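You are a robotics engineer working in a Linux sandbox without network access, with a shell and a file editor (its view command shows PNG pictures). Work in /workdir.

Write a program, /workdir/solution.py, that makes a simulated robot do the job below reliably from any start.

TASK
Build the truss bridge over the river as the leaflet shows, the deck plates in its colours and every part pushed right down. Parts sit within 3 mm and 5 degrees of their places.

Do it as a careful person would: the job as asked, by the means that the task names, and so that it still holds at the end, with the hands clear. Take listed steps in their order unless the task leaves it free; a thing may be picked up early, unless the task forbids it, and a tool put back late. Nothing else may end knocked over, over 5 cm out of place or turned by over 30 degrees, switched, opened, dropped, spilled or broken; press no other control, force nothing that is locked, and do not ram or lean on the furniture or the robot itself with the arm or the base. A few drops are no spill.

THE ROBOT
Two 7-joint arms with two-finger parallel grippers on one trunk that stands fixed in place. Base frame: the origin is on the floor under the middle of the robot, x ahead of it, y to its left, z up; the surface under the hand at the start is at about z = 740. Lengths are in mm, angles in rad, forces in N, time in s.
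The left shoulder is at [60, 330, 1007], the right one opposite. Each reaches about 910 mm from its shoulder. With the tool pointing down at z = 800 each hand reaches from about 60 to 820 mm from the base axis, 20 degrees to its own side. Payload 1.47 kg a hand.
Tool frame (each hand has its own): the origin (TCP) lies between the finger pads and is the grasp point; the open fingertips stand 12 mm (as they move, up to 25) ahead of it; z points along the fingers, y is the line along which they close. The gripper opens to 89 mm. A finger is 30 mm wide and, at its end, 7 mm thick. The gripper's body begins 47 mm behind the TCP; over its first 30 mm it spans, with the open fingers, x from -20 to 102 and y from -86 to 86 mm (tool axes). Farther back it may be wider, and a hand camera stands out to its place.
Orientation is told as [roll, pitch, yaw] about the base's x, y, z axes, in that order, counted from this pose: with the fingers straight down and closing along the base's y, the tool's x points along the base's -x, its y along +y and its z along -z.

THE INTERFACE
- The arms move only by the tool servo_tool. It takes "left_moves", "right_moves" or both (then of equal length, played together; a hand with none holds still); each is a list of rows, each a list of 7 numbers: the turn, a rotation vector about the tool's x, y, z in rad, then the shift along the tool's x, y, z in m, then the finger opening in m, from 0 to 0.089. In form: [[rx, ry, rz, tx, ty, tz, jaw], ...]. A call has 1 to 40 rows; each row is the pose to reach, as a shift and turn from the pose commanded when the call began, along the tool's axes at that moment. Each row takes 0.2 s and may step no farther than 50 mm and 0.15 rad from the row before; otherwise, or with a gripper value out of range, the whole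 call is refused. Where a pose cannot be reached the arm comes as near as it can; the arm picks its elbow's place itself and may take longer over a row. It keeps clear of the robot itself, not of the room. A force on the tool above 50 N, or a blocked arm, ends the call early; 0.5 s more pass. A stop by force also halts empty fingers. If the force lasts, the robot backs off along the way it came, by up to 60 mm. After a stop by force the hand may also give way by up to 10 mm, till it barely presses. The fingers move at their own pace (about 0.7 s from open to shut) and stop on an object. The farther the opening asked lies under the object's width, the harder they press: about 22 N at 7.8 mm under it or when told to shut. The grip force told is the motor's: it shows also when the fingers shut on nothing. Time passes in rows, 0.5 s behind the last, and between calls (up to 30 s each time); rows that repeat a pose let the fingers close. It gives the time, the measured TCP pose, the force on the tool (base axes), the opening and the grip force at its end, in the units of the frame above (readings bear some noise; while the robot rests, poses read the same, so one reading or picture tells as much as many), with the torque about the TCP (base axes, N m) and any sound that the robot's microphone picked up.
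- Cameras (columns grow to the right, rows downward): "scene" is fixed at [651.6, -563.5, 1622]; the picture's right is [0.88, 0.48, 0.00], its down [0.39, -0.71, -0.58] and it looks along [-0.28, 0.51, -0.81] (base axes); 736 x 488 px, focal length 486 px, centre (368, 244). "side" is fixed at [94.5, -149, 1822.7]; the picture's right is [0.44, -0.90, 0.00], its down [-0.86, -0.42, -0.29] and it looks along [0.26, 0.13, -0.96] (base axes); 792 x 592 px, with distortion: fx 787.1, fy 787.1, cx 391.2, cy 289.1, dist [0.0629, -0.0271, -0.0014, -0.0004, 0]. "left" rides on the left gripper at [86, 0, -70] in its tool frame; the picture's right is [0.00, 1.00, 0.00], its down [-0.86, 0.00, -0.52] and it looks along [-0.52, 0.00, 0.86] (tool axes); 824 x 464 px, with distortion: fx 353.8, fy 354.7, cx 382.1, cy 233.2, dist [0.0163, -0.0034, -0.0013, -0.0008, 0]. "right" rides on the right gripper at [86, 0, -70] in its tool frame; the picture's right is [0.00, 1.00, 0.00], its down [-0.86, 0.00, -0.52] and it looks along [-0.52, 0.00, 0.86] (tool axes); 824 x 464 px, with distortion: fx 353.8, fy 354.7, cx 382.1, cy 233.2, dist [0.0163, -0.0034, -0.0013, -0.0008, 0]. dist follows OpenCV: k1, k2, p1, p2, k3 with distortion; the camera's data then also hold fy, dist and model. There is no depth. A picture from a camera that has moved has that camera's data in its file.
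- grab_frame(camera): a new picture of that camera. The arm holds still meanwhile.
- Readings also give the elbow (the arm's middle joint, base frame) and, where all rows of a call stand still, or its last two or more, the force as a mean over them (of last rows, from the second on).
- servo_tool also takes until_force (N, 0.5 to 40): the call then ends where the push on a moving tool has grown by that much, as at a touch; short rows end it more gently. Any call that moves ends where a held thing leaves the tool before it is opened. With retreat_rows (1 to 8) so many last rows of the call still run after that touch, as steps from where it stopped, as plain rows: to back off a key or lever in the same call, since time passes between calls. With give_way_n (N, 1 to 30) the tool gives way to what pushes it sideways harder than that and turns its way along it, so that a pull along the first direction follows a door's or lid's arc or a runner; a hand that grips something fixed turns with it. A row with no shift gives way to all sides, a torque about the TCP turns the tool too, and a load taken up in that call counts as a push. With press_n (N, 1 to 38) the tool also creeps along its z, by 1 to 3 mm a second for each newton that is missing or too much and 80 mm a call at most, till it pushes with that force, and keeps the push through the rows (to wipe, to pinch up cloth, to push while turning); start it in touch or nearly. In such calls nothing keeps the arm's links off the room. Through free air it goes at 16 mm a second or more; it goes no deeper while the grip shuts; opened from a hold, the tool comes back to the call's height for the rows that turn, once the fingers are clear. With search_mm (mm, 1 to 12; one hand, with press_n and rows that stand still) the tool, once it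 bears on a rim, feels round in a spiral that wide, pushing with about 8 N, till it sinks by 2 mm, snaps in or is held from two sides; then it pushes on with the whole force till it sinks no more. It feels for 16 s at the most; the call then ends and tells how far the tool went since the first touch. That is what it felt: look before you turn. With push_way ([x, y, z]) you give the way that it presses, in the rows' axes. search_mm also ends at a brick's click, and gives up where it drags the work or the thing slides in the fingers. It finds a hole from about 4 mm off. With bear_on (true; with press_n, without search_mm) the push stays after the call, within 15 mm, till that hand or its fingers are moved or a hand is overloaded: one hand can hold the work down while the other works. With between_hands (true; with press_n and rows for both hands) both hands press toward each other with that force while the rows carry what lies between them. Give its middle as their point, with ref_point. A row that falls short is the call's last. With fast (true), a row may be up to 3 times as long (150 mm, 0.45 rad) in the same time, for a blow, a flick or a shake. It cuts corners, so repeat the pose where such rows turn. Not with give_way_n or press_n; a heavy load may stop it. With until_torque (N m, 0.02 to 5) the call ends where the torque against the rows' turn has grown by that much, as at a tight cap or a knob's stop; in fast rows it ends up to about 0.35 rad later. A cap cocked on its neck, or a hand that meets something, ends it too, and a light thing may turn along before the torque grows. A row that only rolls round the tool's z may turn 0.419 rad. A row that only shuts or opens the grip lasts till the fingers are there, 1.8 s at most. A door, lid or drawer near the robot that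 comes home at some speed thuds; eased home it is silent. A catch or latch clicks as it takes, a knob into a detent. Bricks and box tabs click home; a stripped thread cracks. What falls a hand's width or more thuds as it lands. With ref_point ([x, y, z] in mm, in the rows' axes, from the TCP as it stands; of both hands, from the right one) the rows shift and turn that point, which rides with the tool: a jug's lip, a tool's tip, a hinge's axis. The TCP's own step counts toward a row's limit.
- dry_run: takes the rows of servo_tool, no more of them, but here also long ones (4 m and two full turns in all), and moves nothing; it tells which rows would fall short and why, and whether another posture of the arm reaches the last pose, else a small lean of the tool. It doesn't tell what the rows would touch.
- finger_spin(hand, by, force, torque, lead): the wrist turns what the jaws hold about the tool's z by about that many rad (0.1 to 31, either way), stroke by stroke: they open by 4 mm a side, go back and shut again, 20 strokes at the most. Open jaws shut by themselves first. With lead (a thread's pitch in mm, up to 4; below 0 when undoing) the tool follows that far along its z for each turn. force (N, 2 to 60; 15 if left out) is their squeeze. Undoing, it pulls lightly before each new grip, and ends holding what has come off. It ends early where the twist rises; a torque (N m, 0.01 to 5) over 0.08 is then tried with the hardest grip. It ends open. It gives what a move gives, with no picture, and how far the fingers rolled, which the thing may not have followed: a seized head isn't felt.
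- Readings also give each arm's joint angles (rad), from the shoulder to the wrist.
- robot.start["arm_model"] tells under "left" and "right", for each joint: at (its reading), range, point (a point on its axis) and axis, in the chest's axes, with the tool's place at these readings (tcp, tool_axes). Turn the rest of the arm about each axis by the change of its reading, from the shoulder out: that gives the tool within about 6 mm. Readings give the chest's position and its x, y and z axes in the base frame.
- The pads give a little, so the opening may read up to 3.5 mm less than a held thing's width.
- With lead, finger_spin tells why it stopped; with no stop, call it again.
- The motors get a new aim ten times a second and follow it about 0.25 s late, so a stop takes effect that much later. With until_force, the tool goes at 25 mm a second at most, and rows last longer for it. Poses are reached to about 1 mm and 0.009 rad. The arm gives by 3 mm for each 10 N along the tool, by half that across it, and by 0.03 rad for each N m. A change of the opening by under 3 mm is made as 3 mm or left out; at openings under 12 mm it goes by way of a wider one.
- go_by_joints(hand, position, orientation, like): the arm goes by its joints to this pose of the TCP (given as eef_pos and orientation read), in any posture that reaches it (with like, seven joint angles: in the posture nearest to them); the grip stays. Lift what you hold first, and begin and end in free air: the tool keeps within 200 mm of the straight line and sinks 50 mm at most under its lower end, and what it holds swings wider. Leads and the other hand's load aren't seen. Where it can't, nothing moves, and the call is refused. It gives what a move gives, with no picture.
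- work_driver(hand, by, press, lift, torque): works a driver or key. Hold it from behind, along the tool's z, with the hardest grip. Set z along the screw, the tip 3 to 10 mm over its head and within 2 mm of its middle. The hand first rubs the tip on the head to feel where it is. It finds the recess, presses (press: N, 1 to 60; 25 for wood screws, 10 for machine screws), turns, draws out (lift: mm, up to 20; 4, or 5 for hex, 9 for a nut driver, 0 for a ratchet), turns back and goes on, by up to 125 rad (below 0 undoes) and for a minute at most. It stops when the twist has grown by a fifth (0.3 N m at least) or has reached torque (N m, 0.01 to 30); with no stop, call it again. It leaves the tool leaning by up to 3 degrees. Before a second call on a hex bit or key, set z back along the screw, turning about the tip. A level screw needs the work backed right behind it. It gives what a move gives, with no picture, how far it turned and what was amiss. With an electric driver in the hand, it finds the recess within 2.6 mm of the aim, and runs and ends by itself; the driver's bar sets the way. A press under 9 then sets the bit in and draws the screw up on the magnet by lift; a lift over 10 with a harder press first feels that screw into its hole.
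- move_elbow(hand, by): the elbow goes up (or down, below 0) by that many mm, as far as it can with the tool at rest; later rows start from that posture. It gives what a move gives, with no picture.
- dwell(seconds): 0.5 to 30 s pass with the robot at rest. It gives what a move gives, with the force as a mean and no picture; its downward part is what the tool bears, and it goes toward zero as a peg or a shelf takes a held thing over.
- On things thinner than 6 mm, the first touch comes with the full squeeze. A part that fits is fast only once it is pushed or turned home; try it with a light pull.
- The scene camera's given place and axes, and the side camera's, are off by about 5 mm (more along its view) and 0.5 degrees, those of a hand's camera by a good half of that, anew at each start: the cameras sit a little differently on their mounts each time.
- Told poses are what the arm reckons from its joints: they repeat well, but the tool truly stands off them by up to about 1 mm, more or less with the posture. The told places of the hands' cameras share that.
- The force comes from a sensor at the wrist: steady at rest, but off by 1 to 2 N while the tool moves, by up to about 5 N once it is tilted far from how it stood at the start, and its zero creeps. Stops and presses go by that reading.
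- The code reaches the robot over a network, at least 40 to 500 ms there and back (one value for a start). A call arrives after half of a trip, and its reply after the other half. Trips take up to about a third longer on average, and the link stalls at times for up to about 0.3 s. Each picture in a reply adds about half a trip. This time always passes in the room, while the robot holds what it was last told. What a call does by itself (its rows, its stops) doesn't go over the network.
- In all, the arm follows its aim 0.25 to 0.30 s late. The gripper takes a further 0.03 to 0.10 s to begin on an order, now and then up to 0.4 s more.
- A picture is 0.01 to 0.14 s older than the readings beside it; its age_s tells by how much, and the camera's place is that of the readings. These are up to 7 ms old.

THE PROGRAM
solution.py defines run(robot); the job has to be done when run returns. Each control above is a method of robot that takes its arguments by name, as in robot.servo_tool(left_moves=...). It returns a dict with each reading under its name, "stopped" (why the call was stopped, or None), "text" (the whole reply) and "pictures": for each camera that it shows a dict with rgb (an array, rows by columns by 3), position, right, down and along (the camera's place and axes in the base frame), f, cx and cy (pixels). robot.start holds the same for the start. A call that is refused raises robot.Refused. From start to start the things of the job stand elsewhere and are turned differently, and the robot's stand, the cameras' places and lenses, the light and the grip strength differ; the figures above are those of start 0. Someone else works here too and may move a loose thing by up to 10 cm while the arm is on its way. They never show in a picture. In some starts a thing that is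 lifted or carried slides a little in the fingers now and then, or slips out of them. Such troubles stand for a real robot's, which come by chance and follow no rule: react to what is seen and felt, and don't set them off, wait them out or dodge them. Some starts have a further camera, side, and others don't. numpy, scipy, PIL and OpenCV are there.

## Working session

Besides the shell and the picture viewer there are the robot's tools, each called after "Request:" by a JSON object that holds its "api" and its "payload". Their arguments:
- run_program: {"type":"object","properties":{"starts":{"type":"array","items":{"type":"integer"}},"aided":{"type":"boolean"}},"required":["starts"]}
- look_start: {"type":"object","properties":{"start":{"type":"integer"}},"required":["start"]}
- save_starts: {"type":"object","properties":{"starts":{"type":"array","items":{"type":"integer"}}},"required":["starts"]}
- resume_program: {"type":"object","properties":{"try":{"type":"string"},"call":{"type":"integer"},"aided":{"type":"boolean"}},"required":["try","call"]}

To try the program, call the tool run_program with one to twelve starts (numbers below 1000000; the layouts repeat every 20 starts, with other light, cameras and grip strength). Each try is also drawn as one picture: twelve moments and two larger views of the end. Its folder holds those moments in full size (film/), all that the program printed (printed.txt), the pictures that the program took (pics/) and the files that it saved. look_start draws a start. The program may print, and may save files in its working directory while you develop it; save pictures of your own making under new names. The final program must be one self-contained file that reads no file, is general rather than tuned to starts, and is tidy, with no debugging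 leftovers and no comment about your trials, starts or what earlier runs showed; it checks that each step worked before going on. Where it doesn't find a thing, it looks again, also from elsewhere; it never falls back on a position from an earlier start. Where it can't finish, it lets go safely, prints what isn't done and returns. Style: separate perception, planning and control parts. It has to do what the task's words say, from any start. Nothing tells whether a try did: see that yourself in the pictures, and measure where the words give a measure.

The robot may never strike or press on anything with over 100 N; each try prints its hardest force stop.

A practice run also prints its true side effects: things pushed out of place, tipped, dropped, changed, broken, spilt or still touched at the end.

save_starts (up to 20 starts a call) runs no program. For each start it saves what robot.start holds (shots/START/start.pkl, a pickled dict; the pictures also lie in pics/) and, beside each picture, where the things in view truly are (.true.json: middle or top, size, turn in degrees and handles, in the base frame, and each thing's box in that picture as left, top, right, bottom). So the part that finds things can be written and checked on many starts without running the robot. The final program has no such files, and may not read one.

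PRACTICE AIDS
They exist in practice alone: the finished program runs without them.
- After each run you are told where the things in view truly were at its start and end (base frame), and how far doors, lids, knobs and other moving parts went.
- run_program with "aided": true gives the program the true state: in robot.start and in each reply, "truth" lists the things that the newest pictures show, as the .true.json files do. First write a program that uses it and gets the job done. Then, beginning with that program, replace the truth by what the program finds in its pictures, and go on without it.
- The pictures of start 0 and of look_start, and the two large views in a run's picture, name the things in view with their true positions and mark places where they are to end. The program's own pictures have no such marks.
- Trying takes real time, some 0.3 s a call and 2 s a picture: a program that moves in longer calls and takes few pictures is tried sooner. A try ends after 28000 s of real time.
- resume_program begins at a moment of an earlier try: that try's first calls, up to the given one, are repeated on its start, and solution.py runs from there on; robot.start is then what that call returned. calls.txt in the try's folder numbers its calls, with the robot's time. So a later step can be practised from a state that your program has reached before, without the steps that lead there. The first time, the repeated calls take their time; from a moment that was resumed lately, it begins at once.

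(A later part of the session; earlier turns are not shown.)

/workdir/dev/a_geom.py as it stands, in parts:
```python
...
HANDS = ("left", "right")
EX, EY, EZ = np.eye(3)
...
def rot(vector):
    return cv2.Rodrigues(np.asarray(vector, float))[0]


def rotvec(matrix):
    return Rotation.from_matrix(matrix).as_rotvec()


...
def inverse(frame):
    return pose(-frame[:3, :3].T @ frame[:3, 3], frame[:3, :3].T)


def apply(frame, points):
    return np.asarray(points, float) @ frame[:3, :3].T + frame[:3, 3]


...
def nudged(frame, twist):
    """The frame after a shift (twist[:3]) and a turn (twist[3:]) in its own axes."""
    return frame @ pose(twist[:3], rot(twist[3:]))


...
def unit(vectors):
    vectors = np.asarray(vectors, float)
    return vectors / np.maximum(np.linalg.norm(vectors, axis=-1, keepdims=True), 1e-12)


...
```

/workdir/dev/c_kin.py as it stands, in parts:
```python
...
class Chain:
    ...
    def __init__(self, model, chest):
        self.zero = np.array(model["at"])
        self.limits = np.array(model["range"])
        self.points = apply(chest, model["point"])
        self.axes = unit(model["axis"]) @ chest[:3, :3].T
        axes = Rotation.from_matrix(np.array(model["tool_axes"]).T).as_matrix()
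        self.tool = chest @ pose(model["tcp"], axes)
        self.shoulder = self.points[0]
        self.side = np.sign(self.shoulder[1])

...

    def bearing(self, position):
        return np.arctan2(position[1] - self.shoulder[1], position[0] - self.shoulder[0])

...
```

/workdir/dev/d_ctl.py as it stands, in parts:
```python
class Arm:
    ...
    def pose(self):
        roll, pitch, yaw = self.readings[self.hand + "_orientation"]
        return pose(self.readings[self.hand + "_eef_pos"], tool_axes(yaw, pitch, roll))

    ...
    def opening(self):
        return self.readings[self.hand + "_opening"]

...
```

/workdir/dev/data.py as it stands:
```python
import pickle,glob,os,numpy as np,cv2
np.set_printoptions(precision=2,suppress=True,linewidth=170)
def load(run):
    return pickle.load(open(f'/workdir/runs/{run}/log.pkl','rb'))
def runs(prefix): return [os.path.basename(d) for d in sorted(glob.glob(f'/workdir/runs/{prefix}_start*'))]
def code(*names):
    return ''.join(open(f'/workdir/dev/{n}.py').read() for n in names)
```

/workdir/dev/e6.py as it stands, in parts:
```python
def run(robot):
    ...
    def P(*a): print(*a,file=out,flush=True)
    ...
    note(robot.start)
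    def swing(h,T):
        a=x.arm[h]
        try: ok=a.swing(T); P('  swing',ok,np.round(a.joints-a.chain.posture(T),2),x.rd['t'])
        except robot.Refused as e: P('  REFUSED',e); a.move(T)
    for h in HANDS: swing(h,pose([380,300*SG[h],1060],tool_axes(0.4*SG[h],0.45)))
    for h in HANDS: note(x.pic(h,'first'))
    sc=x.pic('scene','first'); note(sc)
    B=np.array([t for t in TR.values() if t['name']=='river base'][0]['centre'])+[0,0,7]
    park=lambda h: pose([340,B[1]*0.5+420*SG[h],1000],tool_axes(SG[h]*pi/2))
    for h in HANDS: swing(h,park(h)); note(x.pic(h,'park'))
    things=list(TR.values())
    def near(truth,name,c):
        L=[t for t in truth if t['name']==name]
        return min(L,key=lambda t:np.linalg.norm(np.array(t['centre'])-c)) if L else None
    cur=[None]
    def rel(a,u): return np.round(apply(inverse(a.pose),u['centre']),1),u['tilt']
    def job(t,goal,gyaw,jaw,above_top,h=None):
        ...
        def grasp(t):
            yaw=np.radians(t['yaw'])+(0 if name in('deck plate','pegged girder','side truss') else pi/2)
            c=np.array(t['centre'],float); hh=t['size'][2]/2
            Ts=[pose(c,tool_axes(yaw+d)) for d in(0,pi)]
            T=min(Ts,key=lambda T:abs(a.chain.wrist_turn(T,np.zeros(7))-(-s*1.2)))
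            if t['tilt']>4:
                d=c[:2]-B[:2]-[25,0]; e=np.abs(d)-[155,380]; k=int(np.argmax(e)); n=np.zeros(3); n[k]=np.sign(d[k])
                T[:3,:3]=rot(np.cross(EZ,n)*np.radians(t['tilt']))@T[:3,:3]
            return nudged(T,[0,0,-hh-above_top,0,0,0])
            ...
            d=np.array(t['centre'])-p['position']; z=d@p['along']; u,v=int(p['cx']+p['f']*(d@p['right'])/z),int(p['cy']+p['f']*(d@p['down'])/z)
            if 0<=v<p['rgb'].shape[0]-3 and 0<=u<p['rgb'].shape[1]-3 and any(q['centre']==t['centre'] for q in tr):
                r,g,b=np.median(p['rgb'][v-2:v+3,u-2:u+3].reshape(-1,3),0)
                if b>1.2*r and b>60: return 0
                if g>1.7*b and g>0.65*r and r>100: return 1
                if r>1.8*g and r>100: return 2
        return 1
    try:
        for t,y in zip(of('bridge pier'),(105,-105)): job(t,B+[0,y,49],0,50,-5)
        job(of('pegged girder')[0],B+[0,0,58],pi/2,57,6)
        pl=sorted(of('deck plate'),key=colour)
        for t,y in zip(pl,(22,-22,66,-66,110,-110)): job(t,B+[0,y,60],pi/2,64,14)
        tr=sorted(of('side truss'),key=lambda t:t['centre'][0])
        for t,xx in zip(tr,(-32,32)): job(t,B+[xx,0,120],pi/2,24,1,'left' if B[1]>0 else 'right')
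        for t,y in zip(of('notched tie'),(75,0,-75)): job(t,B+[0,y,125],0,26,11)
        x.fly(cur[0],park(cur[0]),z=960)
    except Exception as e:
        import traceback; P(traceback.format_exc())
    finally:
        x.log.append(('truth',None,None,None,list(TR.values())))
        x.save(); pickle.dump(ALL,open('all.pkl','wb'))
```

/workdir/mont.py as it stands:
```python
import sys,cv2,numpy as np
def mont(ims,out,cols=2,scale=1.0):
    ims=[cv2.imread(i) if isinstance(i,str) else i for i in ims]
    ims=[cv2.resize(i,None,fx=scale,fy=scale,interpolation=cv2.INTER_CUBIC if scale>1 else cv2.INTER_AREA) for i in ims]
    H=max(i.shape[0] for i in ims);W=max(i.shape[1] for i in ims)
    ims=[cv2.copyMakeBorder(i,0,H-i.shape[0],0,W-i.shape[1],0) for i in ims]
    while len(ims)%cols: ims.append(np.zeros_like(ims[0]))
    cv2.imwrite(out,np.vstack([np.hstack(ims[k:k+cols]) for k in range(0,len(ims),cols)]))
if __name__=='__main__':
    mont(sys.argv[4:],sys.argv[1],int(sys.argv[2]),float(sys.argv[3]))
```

View /workdir/v/a.png

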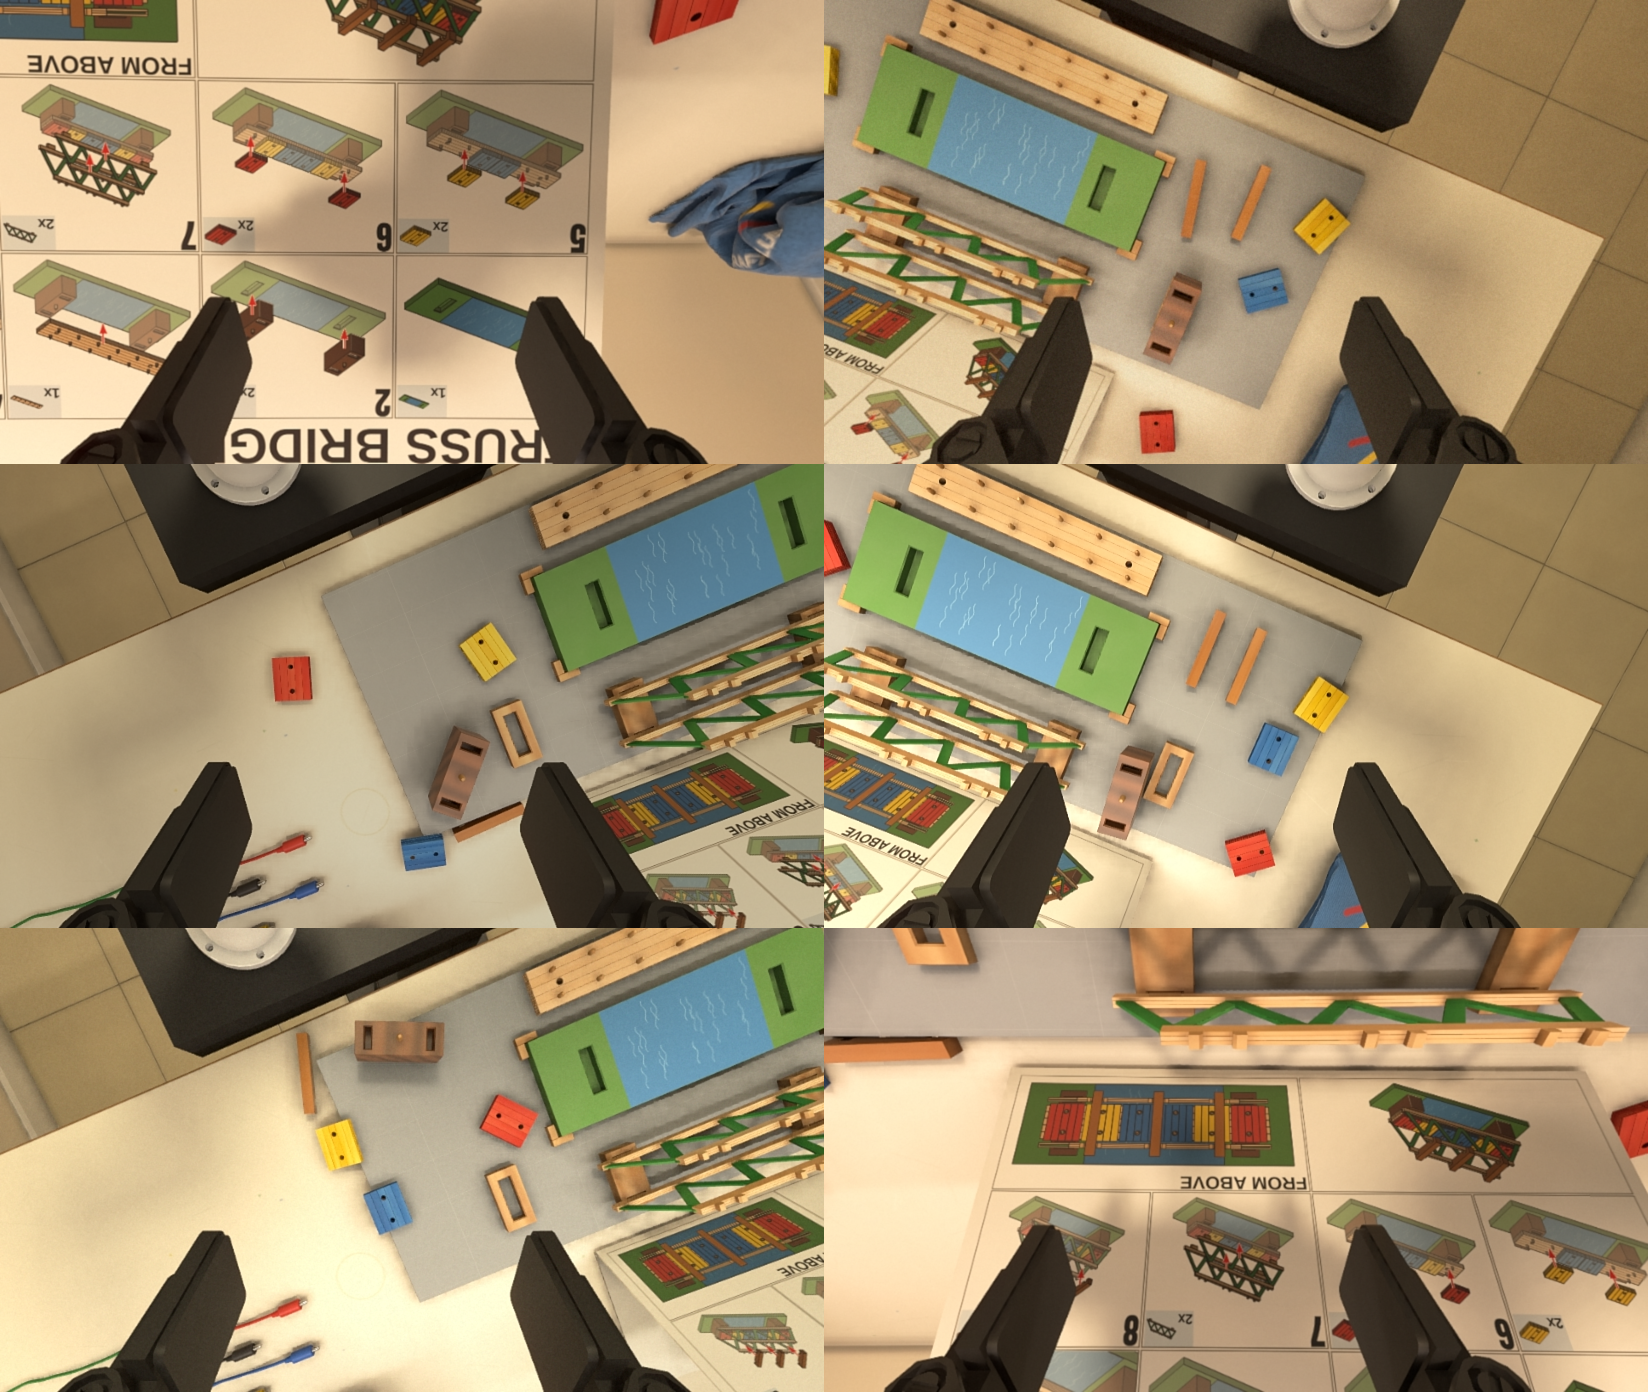

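```bash
cd /workdir && cat > dev/b_shape.py <<'EOF'


class Solids:
    """A set of boxes, each given by a pose and half its size."""

    CORNERS = np.array(list(itertools.product((-1.0, 1.0), repeat=3)))

    def __init__(self, frames=(), halves=()):
        self.frames = np.reshape(frames, (-1, 4, 4))
        self.halves = np.reshape(halves, (-1, 3))

    @staticmethod
    def spanning(*spans):
        """Upright boxes, each given as (x0, x1, y0, y1, z0, z1)."""
        spans = np.reshape(spans, (-1, 3, 2)).astype(float)
        return Solids([pose(span.mean(1)) for span in spans], np.abs(np.diff(spans)) / 2)

    def __add__(self, other):
        return Solids(np.concatenate([self.frames, other.frames]),
                      np.concatenate([self.halves, other.halves]))

    def moved(self, frame):
        return Solids(frame @ self.frames, self.halves)

    def grown(self, margin):
        return Solids(self.frames, self.halves + margin)

    def corners(self):
        local = self.CORNERS * self.halves[:, None]
        return local @ self.frames[:, :3, :3].transpose(0, 2, 1) + self.frames[:, None, :3, 3]

    def hide(self, points, eye):
        """Which of the points cannot be seen from the eye."""
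        axes, centres = self.frames[:, :3, :3], self.frames[:, None, :3, 3]
        start = (points - centres) @ axes
        ray = (eye - centres) @ axes - start + 1e-9
        middle, width = -start / ray, np.abs(self.halves[:, None] / ray)
        enter, leave = (middle - width).max(2), (middle + width).min(2)
        return ((leave > np.maximum(enter, 0)) & (enter < 1)).any(0)

    def clearance(self, other, enough=30.0):
        """The narrowest gap to another set; below zero where the two overlap."""
        apart = other.frames[None, :, :3, 3] - self.frames[:, None, :3, 3]
        mine, theirs = (np.einsum("nij,nj->ni", np.abs(s.frames[:, :3, :3]), s.halves)
                        for s in (self, other))
        i, j = np.nonzero((np.abs(apart) - mine[:, None] - theirs[None]).max(2) < enough)
        if not len(i):
            return enough
        first = self.frames[i, :3, :3].transpose(0, 2, 1)
        second = other.frames[j, :3, :3].transpose(0, 2, 1)
        crossed = unit(np.cross(first[:, :, None], second[:, None]).reshape(-1, 9, 3))
        ways = np.concatenate([first, second, crossed], 1).transpose(0, 2, 1)
        gaps = (np.abs(apart[i, j, None] @ ways) - self.halves[i, None] @ np.abs(first @ ways)
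                - other.halves[j, None] @ np.abs(second @ ways))[:, 0]
        gaps[~ways.any(1)] = -np.inf
        return min(enough, gaps.max(1).min())


class Shape:
    """A rigid thing: its solids and sample points on the edges that a camera sees."""

    def __init__(self, name, spacing):
        self.name, self.spacing = name, spacing
        self.solids = Solids()
        self.samples = np.zeros((0, 4, 3))
        self.rounded = np.zeros(0, bool)

    def line(self, start, end, face, other_face, rounded=False):
        """An edge between two faces. A rounded one shows only in the outline."""
        count = max(1, round(np.linalg.norm(np.subtract(end, start)) / self.spacing))
        shares = (np.arange(count)[:, None] + 0.5) / count
        along = unit(np.subtract(end, start))
        rows = [(point, along, face, other_face) for point in start + shares * (end - start)]
        self.samples = np.concatenate([self.samples, rows])
        self.rounded = np.r_[self.rounded, [rounded] * count]

    def mark(self, corners, face):
        """A closed outline on a face, such as a rim or a painted border."""
        corners = np.array(corners, float)
        for start, end in zip(corners, np.roll(corners, -1, 0)):
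            self.line(start, end, face, face)

    def box(self, centre, size, slope=0.0):
        frame, half = pose(centre, rot(-EY * slope)), np.array(size) / 2
        self.solids += Solids(frame, half)
        for axis, first, second in itertools.product(range(3), (-1, 1), (-1, 1)):
            along, a, b = np.roll(np.eye(3), -axis, 0) * [[1], [first], [second]]
            start, end = apply(frame, [(a + b - along) * half, (a + b + along) * half])
            self.line(start, end, frame[:3, :3] @ a, frame[:3, :3] @ b)

    def slot(self, x, z, length, width):
        self.mark([(x + a * length / 2, b * width / 2, z)
                   for a, b in ((1, 1), (1, -1), (-1, -1), (-1, 1))], EZ)

    def hole(self, x, y, radius, thickness):
        for side in (-1, 1):
            self.mark([x, y, side * thickness / 2] + radius * spokes(12), side * EZ)

    def peg(self, foot, height, radius=2.5, taper=2.5):
        self.solids += Solids(pose(foot + EZ * height / 2), [0.7 * radius, 0.7 * radius, height / 2])
        rim = radius * spokes(12) + foot
        shoulder = rim + EZ * (height - taper)
        faces = unit(spokes(12) + np.roll(spokes(12), -1, 0))
        for k, face in enumerate(faces):
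            self.line(rim[k], rim[(k + 1) % 12], face, face)
            self.line(rim[k], shoulder[k], face, faces[k - 1], rounded=True)
        self.mark(radius / 2 * spokes(8) + foot + EZ * height, EZ)

    def edges(self, frame, eye):
        """The edge points that face the eye, their directions and, in the outline, the way out."""
        eye = apply(inverse(frame), eye)
        points, along, face, other_face = self.samples.transpose(1, 0, 2)
        sight = unit(eye - points)
        facing = np.array([(sight * face).sum(1), (sight * other_face).sum(1)])
        outline = (facing.max(0) > 0) & (facing.min(0) <= 0)
        shown = np.where(self.rounded, outline, facing.max(0) > 0.02)
        outward = face + other_face
        shown[shown] = ~self.solids.hide(points[shown] + 0.2 * outward[shown], eye)
        turn = frame[:3, :3].T
        return (apply(frame, points[shown]), along[shown] @ turn,
                (outward * outline[:, None])[shown] @ turn)


def spokes(count):
    angles = 2 * np.pi * np.arange(count) / count
    return np.c_[np.cos(angles), np.sin(angles), np.zeros(count)]
EOF
cat > dev/b_kit.py <<'EOF'


# ----------------------------------------------------------------------------
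# The kit. A part's x runs along it, its y across it and its z up as it is built in.
# ----------------------------------------------------------------------------

PIER_PLACES = (-105, 105)
PLATE_PLACES = (-110, -66, -22, 22, 66, 110)
TRUSS_PLACES = (-32, 32)
TIE_PLACES = (-75, 0, 75)


def base_shape():
    shape = Shape("base", 5.0)
    shape.box((0, 0, 0), (320, 110, 14))
    for x in (-80, 80):
        shape.line(np.array([x, -55, 7]), np.array([x, 55, 7]), EZ, EZ)
    for x in PIER_PLACES:
        shape.slot(x, 7, 16, 54)
    return shape


def pier_shape():
    shape = Shape("pier", 2.0)
    shape.box((0, 0, 0), (88, 32, 40))
    shape.box((0, 0, -24.5), (50, 12, 9))
    shape.peg(20 * EZ, 9)
    for x in TRUSS_PLACES:
        shape.slot(x, 20, 9, 23)
    return shape


def girder_shape():
    shape = Shape("girder", 4.0)
    shape.box((0, 0, 0), (270, 46, 10))
    for x in PIER_PLACES:
        shape.hole(x, 0, 3.2, 10)
    for x, y in itertools.product(PLATE_PLACES, (-13, 13)):
        shape.peg(np.array([x, y, 5]), 8)
    return shape


def plate_shape():
    shape = Shape("plate", 1.5)
    shape.box((0, 0, 0), (42, 50, 10))
    for y in (-13, 13):
        shape.hole(0, y, 3.2, 10)
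    return shape


def truss_shape():
    shape = Shape("truss", 3.0)
    shape.box((0, 0, 5), (270, 6, 10))
    shape.box((0, 0, 69), (200, 6, 10))
    for x in PIER_PLACES:
        shape.box((x, 0, -6), (18, 6, 12))
    for x, side in itertools.product(TIE_PLACES, (-1, 1)):
        shape.box((x + 10.5 * side, 0, 77), (6, 6, 6))
    for k in range(8):
        shape.box((32.5 * (k - 3.5), 0, 37), (70, 5, 8), (-1) ** k * np.arctan2(64, 32.5))
    return shape


def tie_shape():
    shape = Shape("tie", 1.5)
    shape.box((0, 0, 0), (88, 12, 16))
    for x, side in itertools.product(TRUSS_PLACES, (-1, 1)):
        corners = [np.array([x + a, 6 * side, z]) for a, z in ((-4, -8), (-4, -3), (4, -3), (4, -8))]
        for start, end in zip(corners, corners[1:]):
            shape.line(start, end, side * EY, side * EY)
    return shape


BASE, PIER, GIRDER = base_shape(), pier_shape(), girder_shape()
PLATE, TRUSS, TIE = plate_shape(), truss_shape(), tie_shape()


def finger_reach(opening):
    """How far the fingertips stand ahead of the TCP; they swing on 55 mm links."""
    return np.sqrt(55 ** 2 - (opening / 2 - 9) ** 2) - 30


def fingers(opening):
    tip, spans = finger_reach(opening), []
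    for side, (half, inner, outer, front, back) in itertools.product((-1, 1), (
            (15, 0, 7, 0, 40), (16, 0, 13, 13, 45), (19, 3, 22, 36, 56), (19, 8, 34, 48, 72))):
        spans.append((-half, half, side * (opening / 2 + inner), side * (opening / 2 + outer),
                      tip - back, tip - front))
    return Solids.spanning(*spans)
EOF
cat > dev/p_view.py <<'EOF'


# ----------------------------------------------------------------------------
# Perception: pictures and the fitting of shapes to their edges
# ----------------------------------------------------------------------------

class View:
    """One picture and the camera that took it."""

    def __init__(self, picture, correction=np.eye(4)):
        axes = Rotation.from_matrix(np.array([picture[k] for k in ("right", "down", "along")]).T)
        self.told = pose(picture["position"], axes.as_matrix())
        self.frame = self.told @ correction
        self.focal = np.array([picture["f"], picture.get("fy", picture["f"])])
        self.centre = np.array([picture["cx"], picture["cy"]]) - 0.5
        self.distortion = np.array(picture.get("dist", np.zeros(5)), float)
        self.tone = cv2.GaussianBlur(np.asarray(picture["rgb"], np.float32), (0, 0), 0.7)
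        self.size = np.array(self.tone.shape[1::-1])
        self.blockers = Solids()

    @property
    def eye(self):
        return self.frame[:3, 3]

    def project(self, points):
        local = (points - self.eye) @ self.frame[:3, :3]
        flat = np.clip(local[..., :2] / np.maximum(local[..., 2:], 1.0), -2, 2)
        x, y = flat[..., 0], flat[..., 1]
        k1, k2, p1, p2, k3 = self.distortion
        r2 = x * x + y * y
        gain = 1 + r2 * (k1 + r2 * (k2 + r2 * k3))
        bent = np.stack([x * gain + 2 * p1 * x * y + p2 * (r2 + 2 * x * x),
                         y * gain + 2 * p2 * x * y + p1 * (r2 + 2 * y * y)], -1)
        return bent * self.focal + self.centre

    def on_level(self, pixels, z):
        """Where the rays through these pixels meet a level plane."""
        matrix = np.vstack([np.c_[np.diag(self.focal), self.centre], EZ])
        flat = cv2.undistortPoints(np.reshape(pixels, (-1, 1, 2)).astype(float), matrix,
                                   self.distortion)[:, 0]
        rays = np.c_[flat, np.ones(len(flat))] @ self.frame[:3, :3].T
        return self.eye + rays * (z - self.eye[2]) / np.minimum(rays[:, 2:], -0.05)

    def shows(self, points, border=3):
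        pixels = self.project(points)
        inside = ((pixels > border) & (pixels < self.size - 1 - border)).all(-1)
        return inside & ((points - self.eye) @ self.frame[:3, 2] > 10) & \
            ~self.blockers.hide(points, self.eye)


def sample(image, pixels):
    grid = np.asarray(pixels, np.float32).reshape(len(pixels), -1, 2)
    values = cv2.remap(image, grid, None, cv2.INTER_LINEAR, borderMode=cv2.BORDER_REPLICATE)
    return values.reshape(pixels.shape[:-1] + image.shape[2:])


def match_edges(view, shape, frame, reach, blockers=Solids(), mask=None):
    """Finds in a picture the edges of a shape that lies about at `frame`.

    Gives the edge points, how each moves across its edge per mm of shift, how far
    off (px) the edge was found, and how clear it is (0 to 1).
    """
    points, along, outward = shape.edges(frame, view.eye)
    shown = view.shows(points) & ~blockers.hide(points, view.eye)
    points, along, outward = points[shown], along[shown], outward[shown]
    if not len(points):
        return points, points, np.zeros(0), np.zeros(0)
    pixels = view.project(points)
    motion = np.stack([view.project(points + 0.1 * axis) - pixels for axis in np.eye(3)], 1) / 0.1
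    tangent = unit(np.einsum("ni,nij->nj", along, motion))
    normal = tangent[:, ::-1] * [1, -1]
    leaving = np.einsum("ni,nij,nj->n", outward, motion, normal)
    normal[leaving < 0] *= -1

    steps = np.arange(-2 * reach - 4, 2 * reach + 5) / 2
    line = pixels[:, None] + normal[:, None] * steps[:, None]
    profile = sum(sample(view.tone, line + k * tangent[:, None]) for k in (-1.2, 0, 1.2)) / 3
    slope = np.linalg.norm(profile[:, 5:-3] - profile[:, 3:-5], axis=2)
    slope /= np.sqrt(profile[:, 4:-4].mean(2) / 128 + 0.1)
    merit = np.sqrt(slope) * np.exp(-0.5 * (steps[4:-4] / (0.6 * reach)) ** 2)
    if mask is not None:
        own = sample(mask, line)
        merit *= np.where(leaving[:, None] != 0, 0.25 + own[:, :-8] * (1 - own[:, 8:]), 1)
    peaks = (slope[:, 1:-1] >= slope[:, :-2]) & (slope[:, 1:-1] > slope[:, 2:])
    best = np.argmax(merit[:, 1:-1] * peaks, 1) + 1
    before, at, after = (slope[np.arange(len(best)), best + k] for k in (-1, 0, 1))
    offset = steps[4:-4][best] + np.clip((after - before) / (4 * (2 * at - before - after) + 1e-6), -0.5, 0.5)
    clarity = peaks.any(1) * at ** 2 / (at ** 2 + 8 ** 2)
    return points, np.einsum("nij,nj->ni", motion, normal), offset, clarity


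def levers(points, motion, centre, axes):
    """How edge points move in the picture as their body shifts and turns about `centre`."""
    return np.c_[motion @ axes, np.cross(points - centre, motion) @ axes]


def robust_step(jacobian, offset, clarity, reach, strayed, spread):
    """The change that best explains the offsets, held back by a prior of that spread."""
    step, stiffness = np.zeros(len(spread)), 1 / np.square(spread)
    for scale in np.geomspace(reach, max(0.4, reach / 5), 5):
        weight = clarity / (1 + ((offset - jacobian @ step) / scale) ** 2) ** 2 / 1.5
        step = np.linalg.solve((jacobian.T * weight) @ jacobian + np.diag(stiffness),
                               (jacobian.T * weight) @ offset - stiffness * strayed)
    return step


def fit(views, shape, frame, spread, reaches, blockers=Solids(), tint=None, axes=np.eye(3)):
    """Refines a pose. `spread` is its uncertainty along and about the given axes."""
    strayed = np.zeros(6)
    for reach in reaches:
        found = [match_edges(view, shape, frame, reach, blockers, tint and view.mask(tint))
                 for view in views]
        points, motion, offset, clarity = map(np.concatenate, zip(*found))
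        step = robust_step(levers(points, motion, frame[:3, 3], axes), offset, clarity,
                           reach, strayed, spread)
        strayed += step
        frame = pose(frame[:3, 3] + axes @ step[:3], rot(axes @ step[3:]) @ frame[:3, :3])
    return frame


def support(views, shape, frame, blockers=Solids()):
    """The share of a shape's visible edge points that the pictures bear out, and their number."""
    found = [match_edges(view, shape, frame, 2, blockers) for view in views]
    _, _, offset, clarity = map(np.concatenate, zip(*found))
    return np.sum(clarity * np.exp(-offset ** 2)) / max(1, len(offset)), len(offset)


def calibrate(views, frame, blockers=Solids()):
    """Fits a hand camera's seat on its mount together with the pose of the base."""
    spread = [4, 4, 4, 0.01, 0.01, 0.01, 10, 10, 0.3, 0.001, 0.001, 0.05]
    strayed, correction = np.zeros(12), np.eye(4)
    for reach in (14, 10, 6, 4, 2, 2):
        rows = []
        for view in views:
            view.frame = view.told @ correction
            points, motion, offset, clarity = match_edges(view, BASE, frame, reach, blockers)
            rows.append((np.c_[-levers(points, motion, view.eye, view.frame[:3, :3]),
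                               levers(points, motion, frame[:3, 3], frame[:3, :3])], offset, clarity))
        step = robust_step(*map(np.concatenate, zip(*rows)), reach, strayed, spread)
        strayed += step
        correction, frame = nudged(correction, step[:6]), nudged(frame, step[6:])
    for view in views:
        view.frame = view.told @ correction
    return correction, frame
EOF
cat >> dev/data.py <<'EOF'
def tool_of(l):
    r,p,y=l[3][l[1]+'_orientation']; return G['pose'](l[3][l[1]+'_eef_pos'],G['tool_axes'](y,p,r))
def view_of(l,corr=np.eye(4)):
    v=G['View'](l[2],corr); v.rgb=l[2]['rgb']
    if l[1] in('left','right'):
        v.tool=tool_of(l); v.opening=l[3][l[1]+'_opening']; v.blockers=G['fingers'](v.opening).grown(1.0).moved(v.tool)
    return v
NAME={'river base':'BASE','bridge pier':'PIER','pegged girder':'GIRDER','deck plate':'PLATE','side truss':'TRUSS','notched tie':'TIE'}
def true_pose(t):
    n=t['name']; yaw=np.radians(t['yaw'])+(np.pi/2 if n in('bridge pier','notched tie') else 0)
    c=np.array(t['centre'],float)+[0,0,{'pegged girder':-4,'side truss':-34}.get(n,0)]
    return G['pose'](c,G['rot']([0,0,yaw]))
def draw(v,items,k=2,box=None,blockers=None):
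    im=cv2.resize(np.ascontiguousarray(v.rgb[:,:,::-1]),None,fx=k,fy=k,interpolation=cv2.INTER_CUBIC)
    for sh,fr,*c in items:
        p,_,_=sh.edges(fr,v.eye); ok=v.shows(p)
        if blockers is not None: ok&=~blockers.hide(p,v.eye)
        for u in v.project(p[ok]):
            u=((u+0.5)*k-0.5); cv2.circle(im,(int(round(u[0]*16)),int(round(u[1]*16))),12,c[0] if c else (255,0,255),-1,cv2.LINE_AA,4)
    if box is not None: x,y,w,h=[int(b*k) for b in box]; im=im[max(0,y):y+h,max(0,x):x+w]
    return im
def draw_solids(im,v,S,k=2,col=(0,255,0)):
    for c in S.corners():
        h=cv2.convexHull(((v.project(c)+0.5)*k-0.5).astype(np.float32)).astype(np.int32); cv2.polylines(im,[h],True,col,1,cv2.LINE_AA)
    return im
G={}
def use(g,*names):
    exec(code(*names),g); G.update(g)
EOF
cat > t.py <<'EOF'
import sys,time; sys.path.insert(0,'dev')
from data import *
from mont import mont
use(globals(),'a_geom','b_shape','b_kit','p_view')
CAL={}
for r in runs('006'):
    L=load(r); B=true_pose([t for t in L[-1][4] if t['name']=='river base'][0])
    for h in HANDS:
        V=[view_of(l) for l in L if l[0].startswith('cal') and l[1]==h]
        t=time.time(); C,F=calibrate(V,B); CAL[r,h]=C,F
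        d=inverse(B)@F
        print(r[9:],h,C[:3,3],np.degrees(rotvec(C[:3,:3])),'base',F[:3,3]-B[:3,3],np.degrees(rotvec(d[:3,:3])),np.round(support(V,BASE,F),2),round(time.time()-t,2))
        if r.endswith('20') and h=='left': mont([draw_solids(draw(v,[(BASE,F)],1.9),v,fingers(v.opening).moved(v.tool),1.9) for v in V[:2]],'v/a.png',1)
pickle.dump(CAL,open('v/cal006.pkl','wb'))
EOF
python3 t.py
```

```text
20 left [0.51 2.48 0.25] [-0.11 -0.12  0.08] base [0.62 0.31 0.05] [-0.01  0.02 -0.3 ] [   0.71 1152.  ] 0.06
20 right [ 0.88  1.93 -3.59] [-0.18  0.28  0.05] base [-0.26  1.77  0.  ] [-0.01  0.03  0.11] [   0.71 1155.  ] 0.06
21 left [ 1.66 -2.6   1.34] [-0.02  0.2   0.33] base [ 0.63 -1.31  0.1 ] [ 0.01 -0.07  0.46] [   0.69 1159.  ] 0.06
21 right [-1.   1.3 -0.6] [-0.34  0.    0.02] base [0.68 0.62 0.03] [-0.01 -0.03 -0.05] [   0.75 1156.  ] 0.06
23 left [ 0.33 -1.67 -1.33] [-0.14 -0.16 -0.03] base [ 0.07 -0.01 -0.05] [-0.    0.   -0.05] [   0.68 1160.  ] 0.05
23 right [ 0.58  2.07 -2.25] [-0.34  0.04  0.1 ] base [-0.12 -1.4  -0.02] [ 0.    0.   -0.01] [   0.78 1200.  ] 0.05
25 left [-4.3   4.15  1.54] [ 0.14 -0.15 -0.05] base [ 0.87 -0.82  0.02] [-0.01 -0.03  0.13] [   0.66 1150.  ] 0.05
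25 right [-1.3   2.06 -2.32] [ 0.02 -0.09 -0.15] base [0.83 0.38 0.07] [ 0.01 -0.02  0.1 ] [   0.74 1154.  ] 0.06
26 left [ 1.03  0.87 -1.45] [ 0.16 -0.14 -0.26] base [-0.95  1.65 -0.07] [-0.02  0.01  0.05] [   0.73 1156.  ] 0.06
26 right [ 4.11 -1.19 -0.23] [-0.17 -0.14  0.  ] base [-5.88 -0.1  -0.02] [-0.    0.02 -0.18] [   0.7 1148. ] 0.05
27 left [ 0.38 -0.3  -0.51] [ 0.16 -0.    0.12] base [ 0.65  1.03 -0.  ] [-0.01  0.02 -0.26] [   0.68 1157.  ] 0.06
27 right [-0.4   0.15 -4.71] [0.15 0.3  0.42] base [-0.85  1.7   0.01] [-0.01  0.04 -0.26] [   0.69 1160.  ] 0.05
29 left [-1.43 -0.21 -5.91] [0.03 0.24 0.14] base [ 1.31 -0.31 -0.11] [-0.   -0.01  0.08] [   0.73 1161.  ] 0.06
29 right [ 1.17 -1.88 -4.86] [ 0.25 -0.15  0.33] base [ 0.85  1.36 -0.12] [-0.02 -0.   -0.42] [   0.67 1184.  ] 0.06
31 left [ 0.31  2.48 -1.05] [ 0.08 -0.04 -0.11] base [0.05 0.86 0.03] [-0.01  0.03  0.  ] [   0.67 1154.  ] 0.06
31 right [ 0.11  1.3  -4.2 ] [ 0.26 -0.07 -0.01] base [0.54 1.67 0.04] [ 0.   -0.   -0.15] [   0.71 1156.  ] 0.05
34 left [2.49 1.43 1.82] [0.03 0.04 0.08] base [-0.42  0.24  0.08] [ 0.01 -0.01 -0.13] [   0.68 1154.  ] 0.06
34 right [-1.28  2.48  2.6 ] [-0.12  0.11  0.15] base [-0.57 -0.35 -0.01] [-0.    0.02 -0.13] [   0.77 1150.  ] 0.06
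35 left [ 0.15 -0.62 -2.02] [-0.28  0.16  0.26] base [-0.22 -1.07 -0.05] [-0.01  0.03 -0.02] [   0.72 1157.  ] 0.05
35 right [2.32 0.61 0.41] [-0.06 -0.06 -0.12] base [ 1.01 -1.02  0.08] [0.01 0.02 0.05] [   0.62 1155.  ] 0.06
36 left [ 1.73 -1.42 -2.6 ] [ 0.24 -0.02 -0.02] base [ 0.84  1.42 -0.01] [-0.02  0.02 -0.04] [   0.68 1184.  ] 0.05
36 right [ 2.01  1.23 -1.1 ] [0.08 0.06 0.01] base [-0.54  1.77 -0.03] [-0.02  0.03  0.01] [   0.72 1156.  ] 0.05
38 left [ 1.66  1.58 -6.38] [-0.2  -0.2  -0.21] base [-0.81  0.33 -0.  ] [-0.01  0.    0.26] [   0.72 1154.  ] 0.06
38 right [ 0.49 -2.93 -6.57] [-0.16 -0.11 -0.06] base [-1.28 -0.91 -0.07] [-0.01  0.    0.04] [   0.73 1209.  ] 0.06
```

View /workdir/v/a.png

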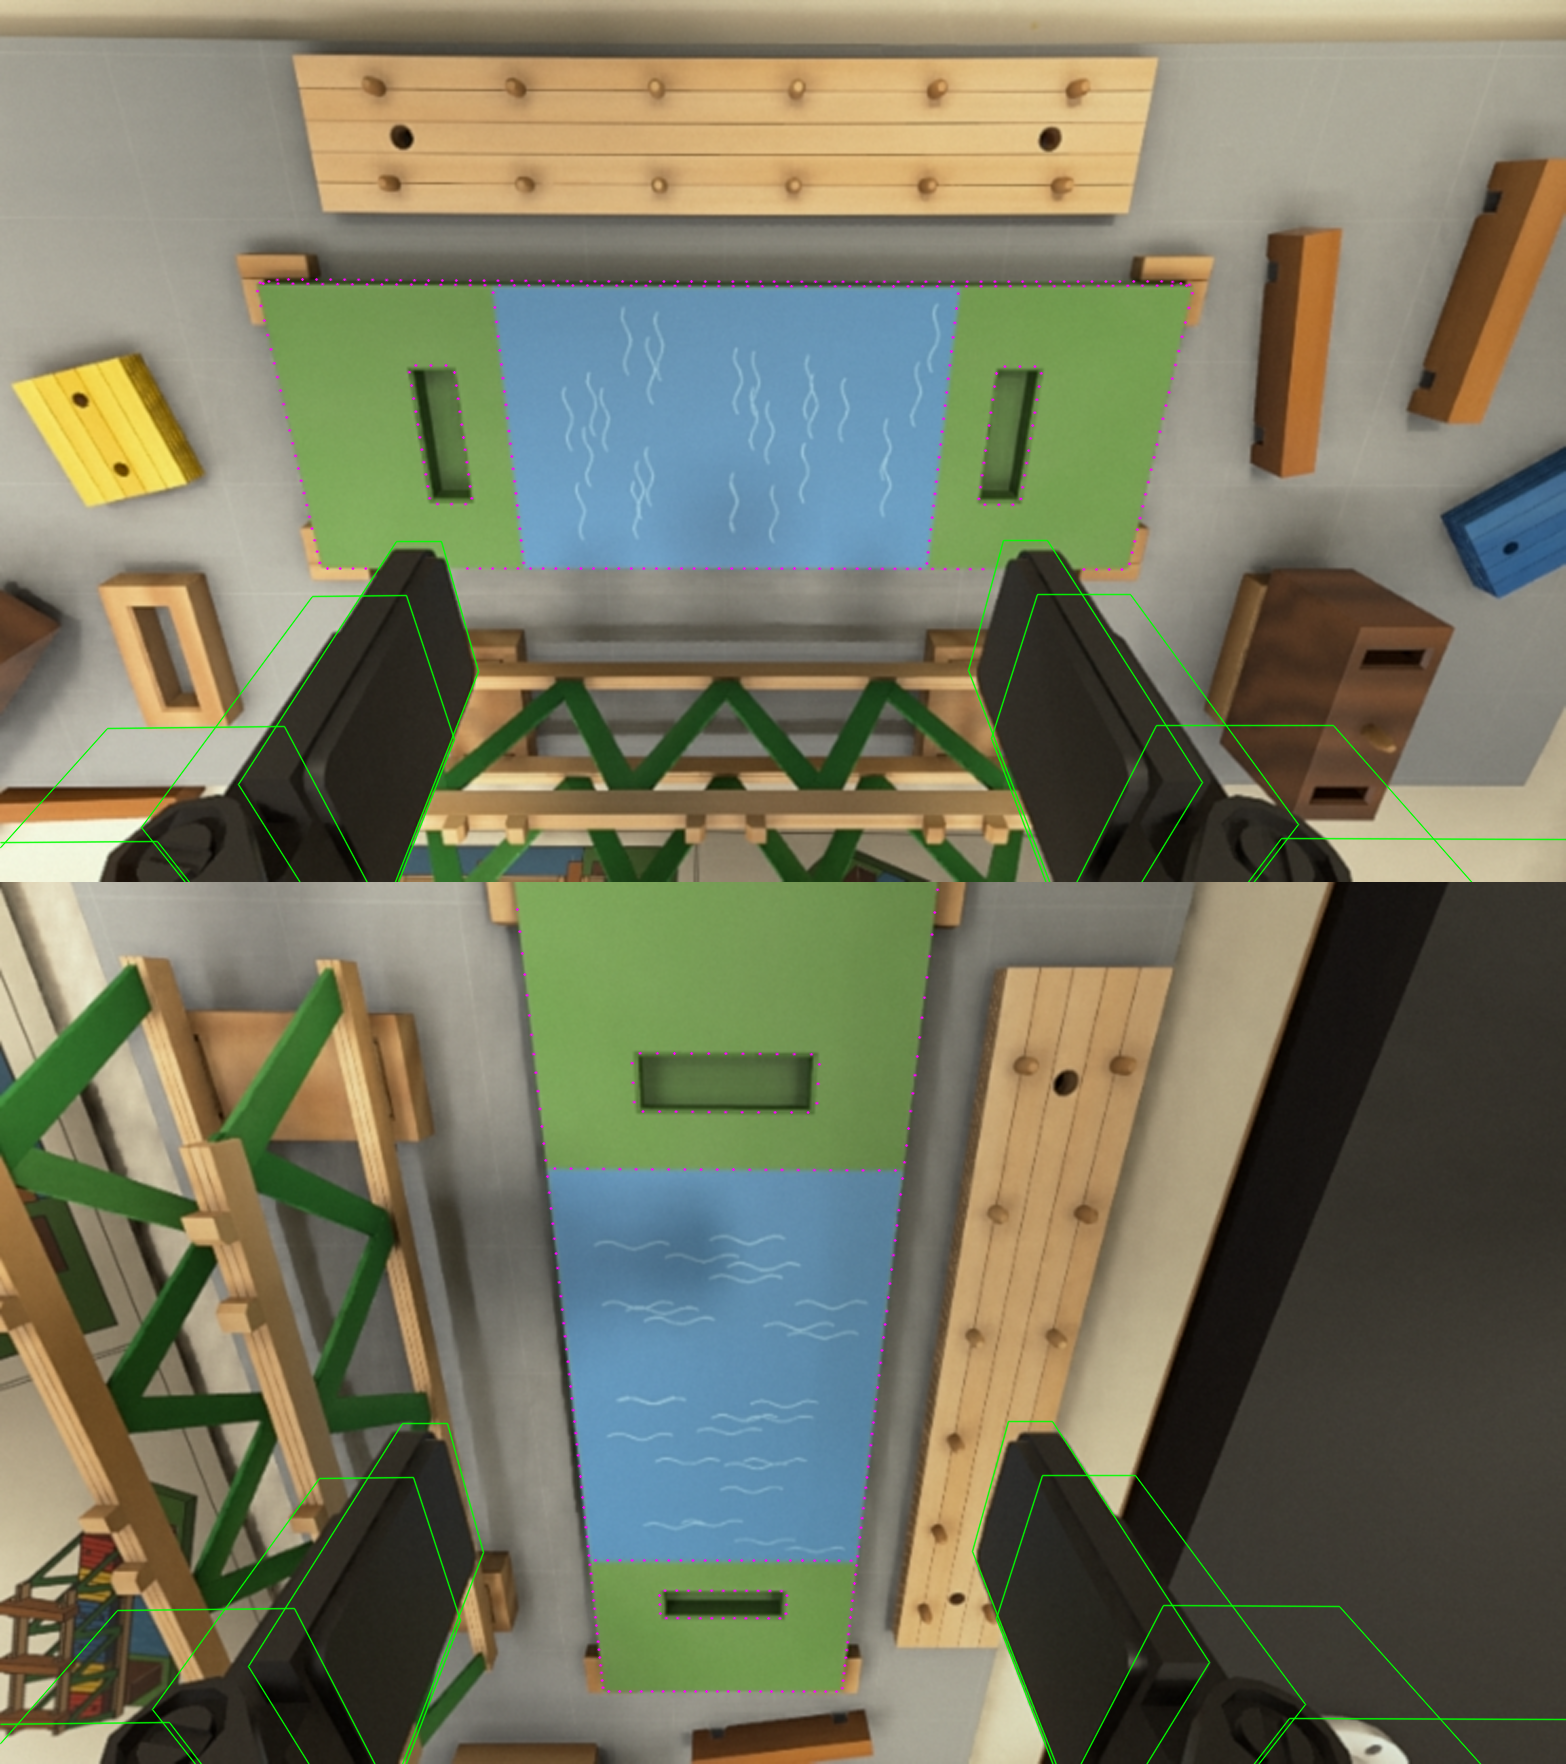

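```bash
cd /workdir && cat >> dev/data.py <<'EOF'
def ortho(items,o,ax,ay,rx,ry,k,shape=None):
    # items: (view, frame); plane o+x*ax+y*ay in the frame
    xs=np.arange(rx[0],rx[1],1/k); ys=np.arange(ry[1],ry[0],-1/k)
    X,Y=np.meshgrid(xs,ys); P=np.array(o)+X[...,None]*ax+Y[...,None]*ay
    acc=[]
    for v,fr in items:
        W=G['apply'](fr,P.reshape(-1,3)); ok=v.shows(W).reshape(X.shape)
        im=G['sample'](v.rgb.astype(np.float32),v.project(W).reshape(*X.shape,2)); im[~ok]=np.nan; acc.append(im)
    import warnings; warnings.simplefilter('ignore')
    im=np.nan_to_num(np.nanmedian(acc,0))[:,:,::-1].astype(np.uint8).copy()
    st=10 if k<8 else 5
    for x in range(int(np.ceil(rx[0]/st))*st,int(rx[1]),st):
        u=int(round((x-rx[0])*k)); im[::4,u]=255,255,0
        if x%(2*st)==0: cv2.putText(im,str(x),(u+2,12),0,0.4,(255,255,255),1)
    for y in range(int(np.ceil(ry[0]/st))*st,int(ry[1]),st):
        u=min(im.shape[0]-1,int(round((ry[1]-y)*k))); im[u,::4]=255,255,0
        if y%(2*st)==0: cv2.putText(im,str(y),(2,u-2),0,0.4,(255,255,255),1)
    return im
EOF
cat > t.py <<'EOF'
import sys,time; sys.path.insert(0,'dev')
from data import *
from mont import mont
use(globals(),'a_geom','b_shape','b_kit','p_view')
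CAL=pickle.load(open('v/cal006.pkl','rb'))
IT=[];TR=[]
for r in runs('006')[:6]:
    L=load(r)
    for h in HANDS:
        if r[-2:] in('23','26') and h=='right': continue
        C,F=CAL[r,h]
        V=[view_of(l,C) for l in L if l[0].startswith('cal') and l[1]==h]
        IT+=[(v,F) for v in V]
        for y in (103,153):
            T=fit(V,TRUSS,F@pose([0,y,6]),[3,3,0.2,0.03,0.001,0.02],(6,4,2,2)); print(apply(inverse(F),T[:3,3]),np.round(support(V,TRUSS,T),2),end=' ')
            if y==103: TR.append((V[0],T))
        print()
a=ortho(TR,[0,-3,0],EX,EZ,(-10,145),(-15,88),8)
b=ortho(IT,[0,0,7],EX,EY,(70,170),(-5,65),8)
c=ortho(IT,[0,0,5],EX,EY,(60,280),(30,190),5)
mont([a,b,c],'v/a.png',1)
EOF
python3 t.py
```

```text
[ -0.1  103.01   6.64] [   0.38 2231.  ] [ -0.05 154.38   6.05] [   0.27 1849.  ] 
[  0.01 103.06   6.54] [   0.4 2390. ] [ -0.14 153.71   6.21] [   0.26 1872.  ] 
[ -0.26 102.97   6.13] [   0.39 2507.  ] [ -0.26 154.23   5.95] [   0.27 1841.  ] 
[  0.06 103.11   6.45] [   0.42 2327.  ] [ -0.35 153.87   6.14] [   0.28 1891.  ] 
[ -0.07 102.88   6.78] [   0.35 2437.  ] [  0.05 154.14   6.07] [   0.26 1854.  ] 
[ -0.15 102.9    6.8 ] [   0.37 2251.  ] [ -0.09 154.08   6.17] [   0.26 1845.  ] 
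[ -0.06 103.06   6.67] [   0.42 2314.  ] [ -0.11 154.38   6.06] [   0.3 1888. ] 
[ -0.05 103.16   6.37] [   0.41 2352.  ] [ -0.33 153.99   6.11] [   0.31 1842.  ] 
[ -0.35 103.09   6.58] [   0.36 2319.  ] [ -0.17 154.18   6.03] [   0.28 1854.  ] 
[ -0.05 103.09   6.47] [   0.39 2471.  ] [ -0.33 153.96   6.16] [   0.26 1863.  ] 
```

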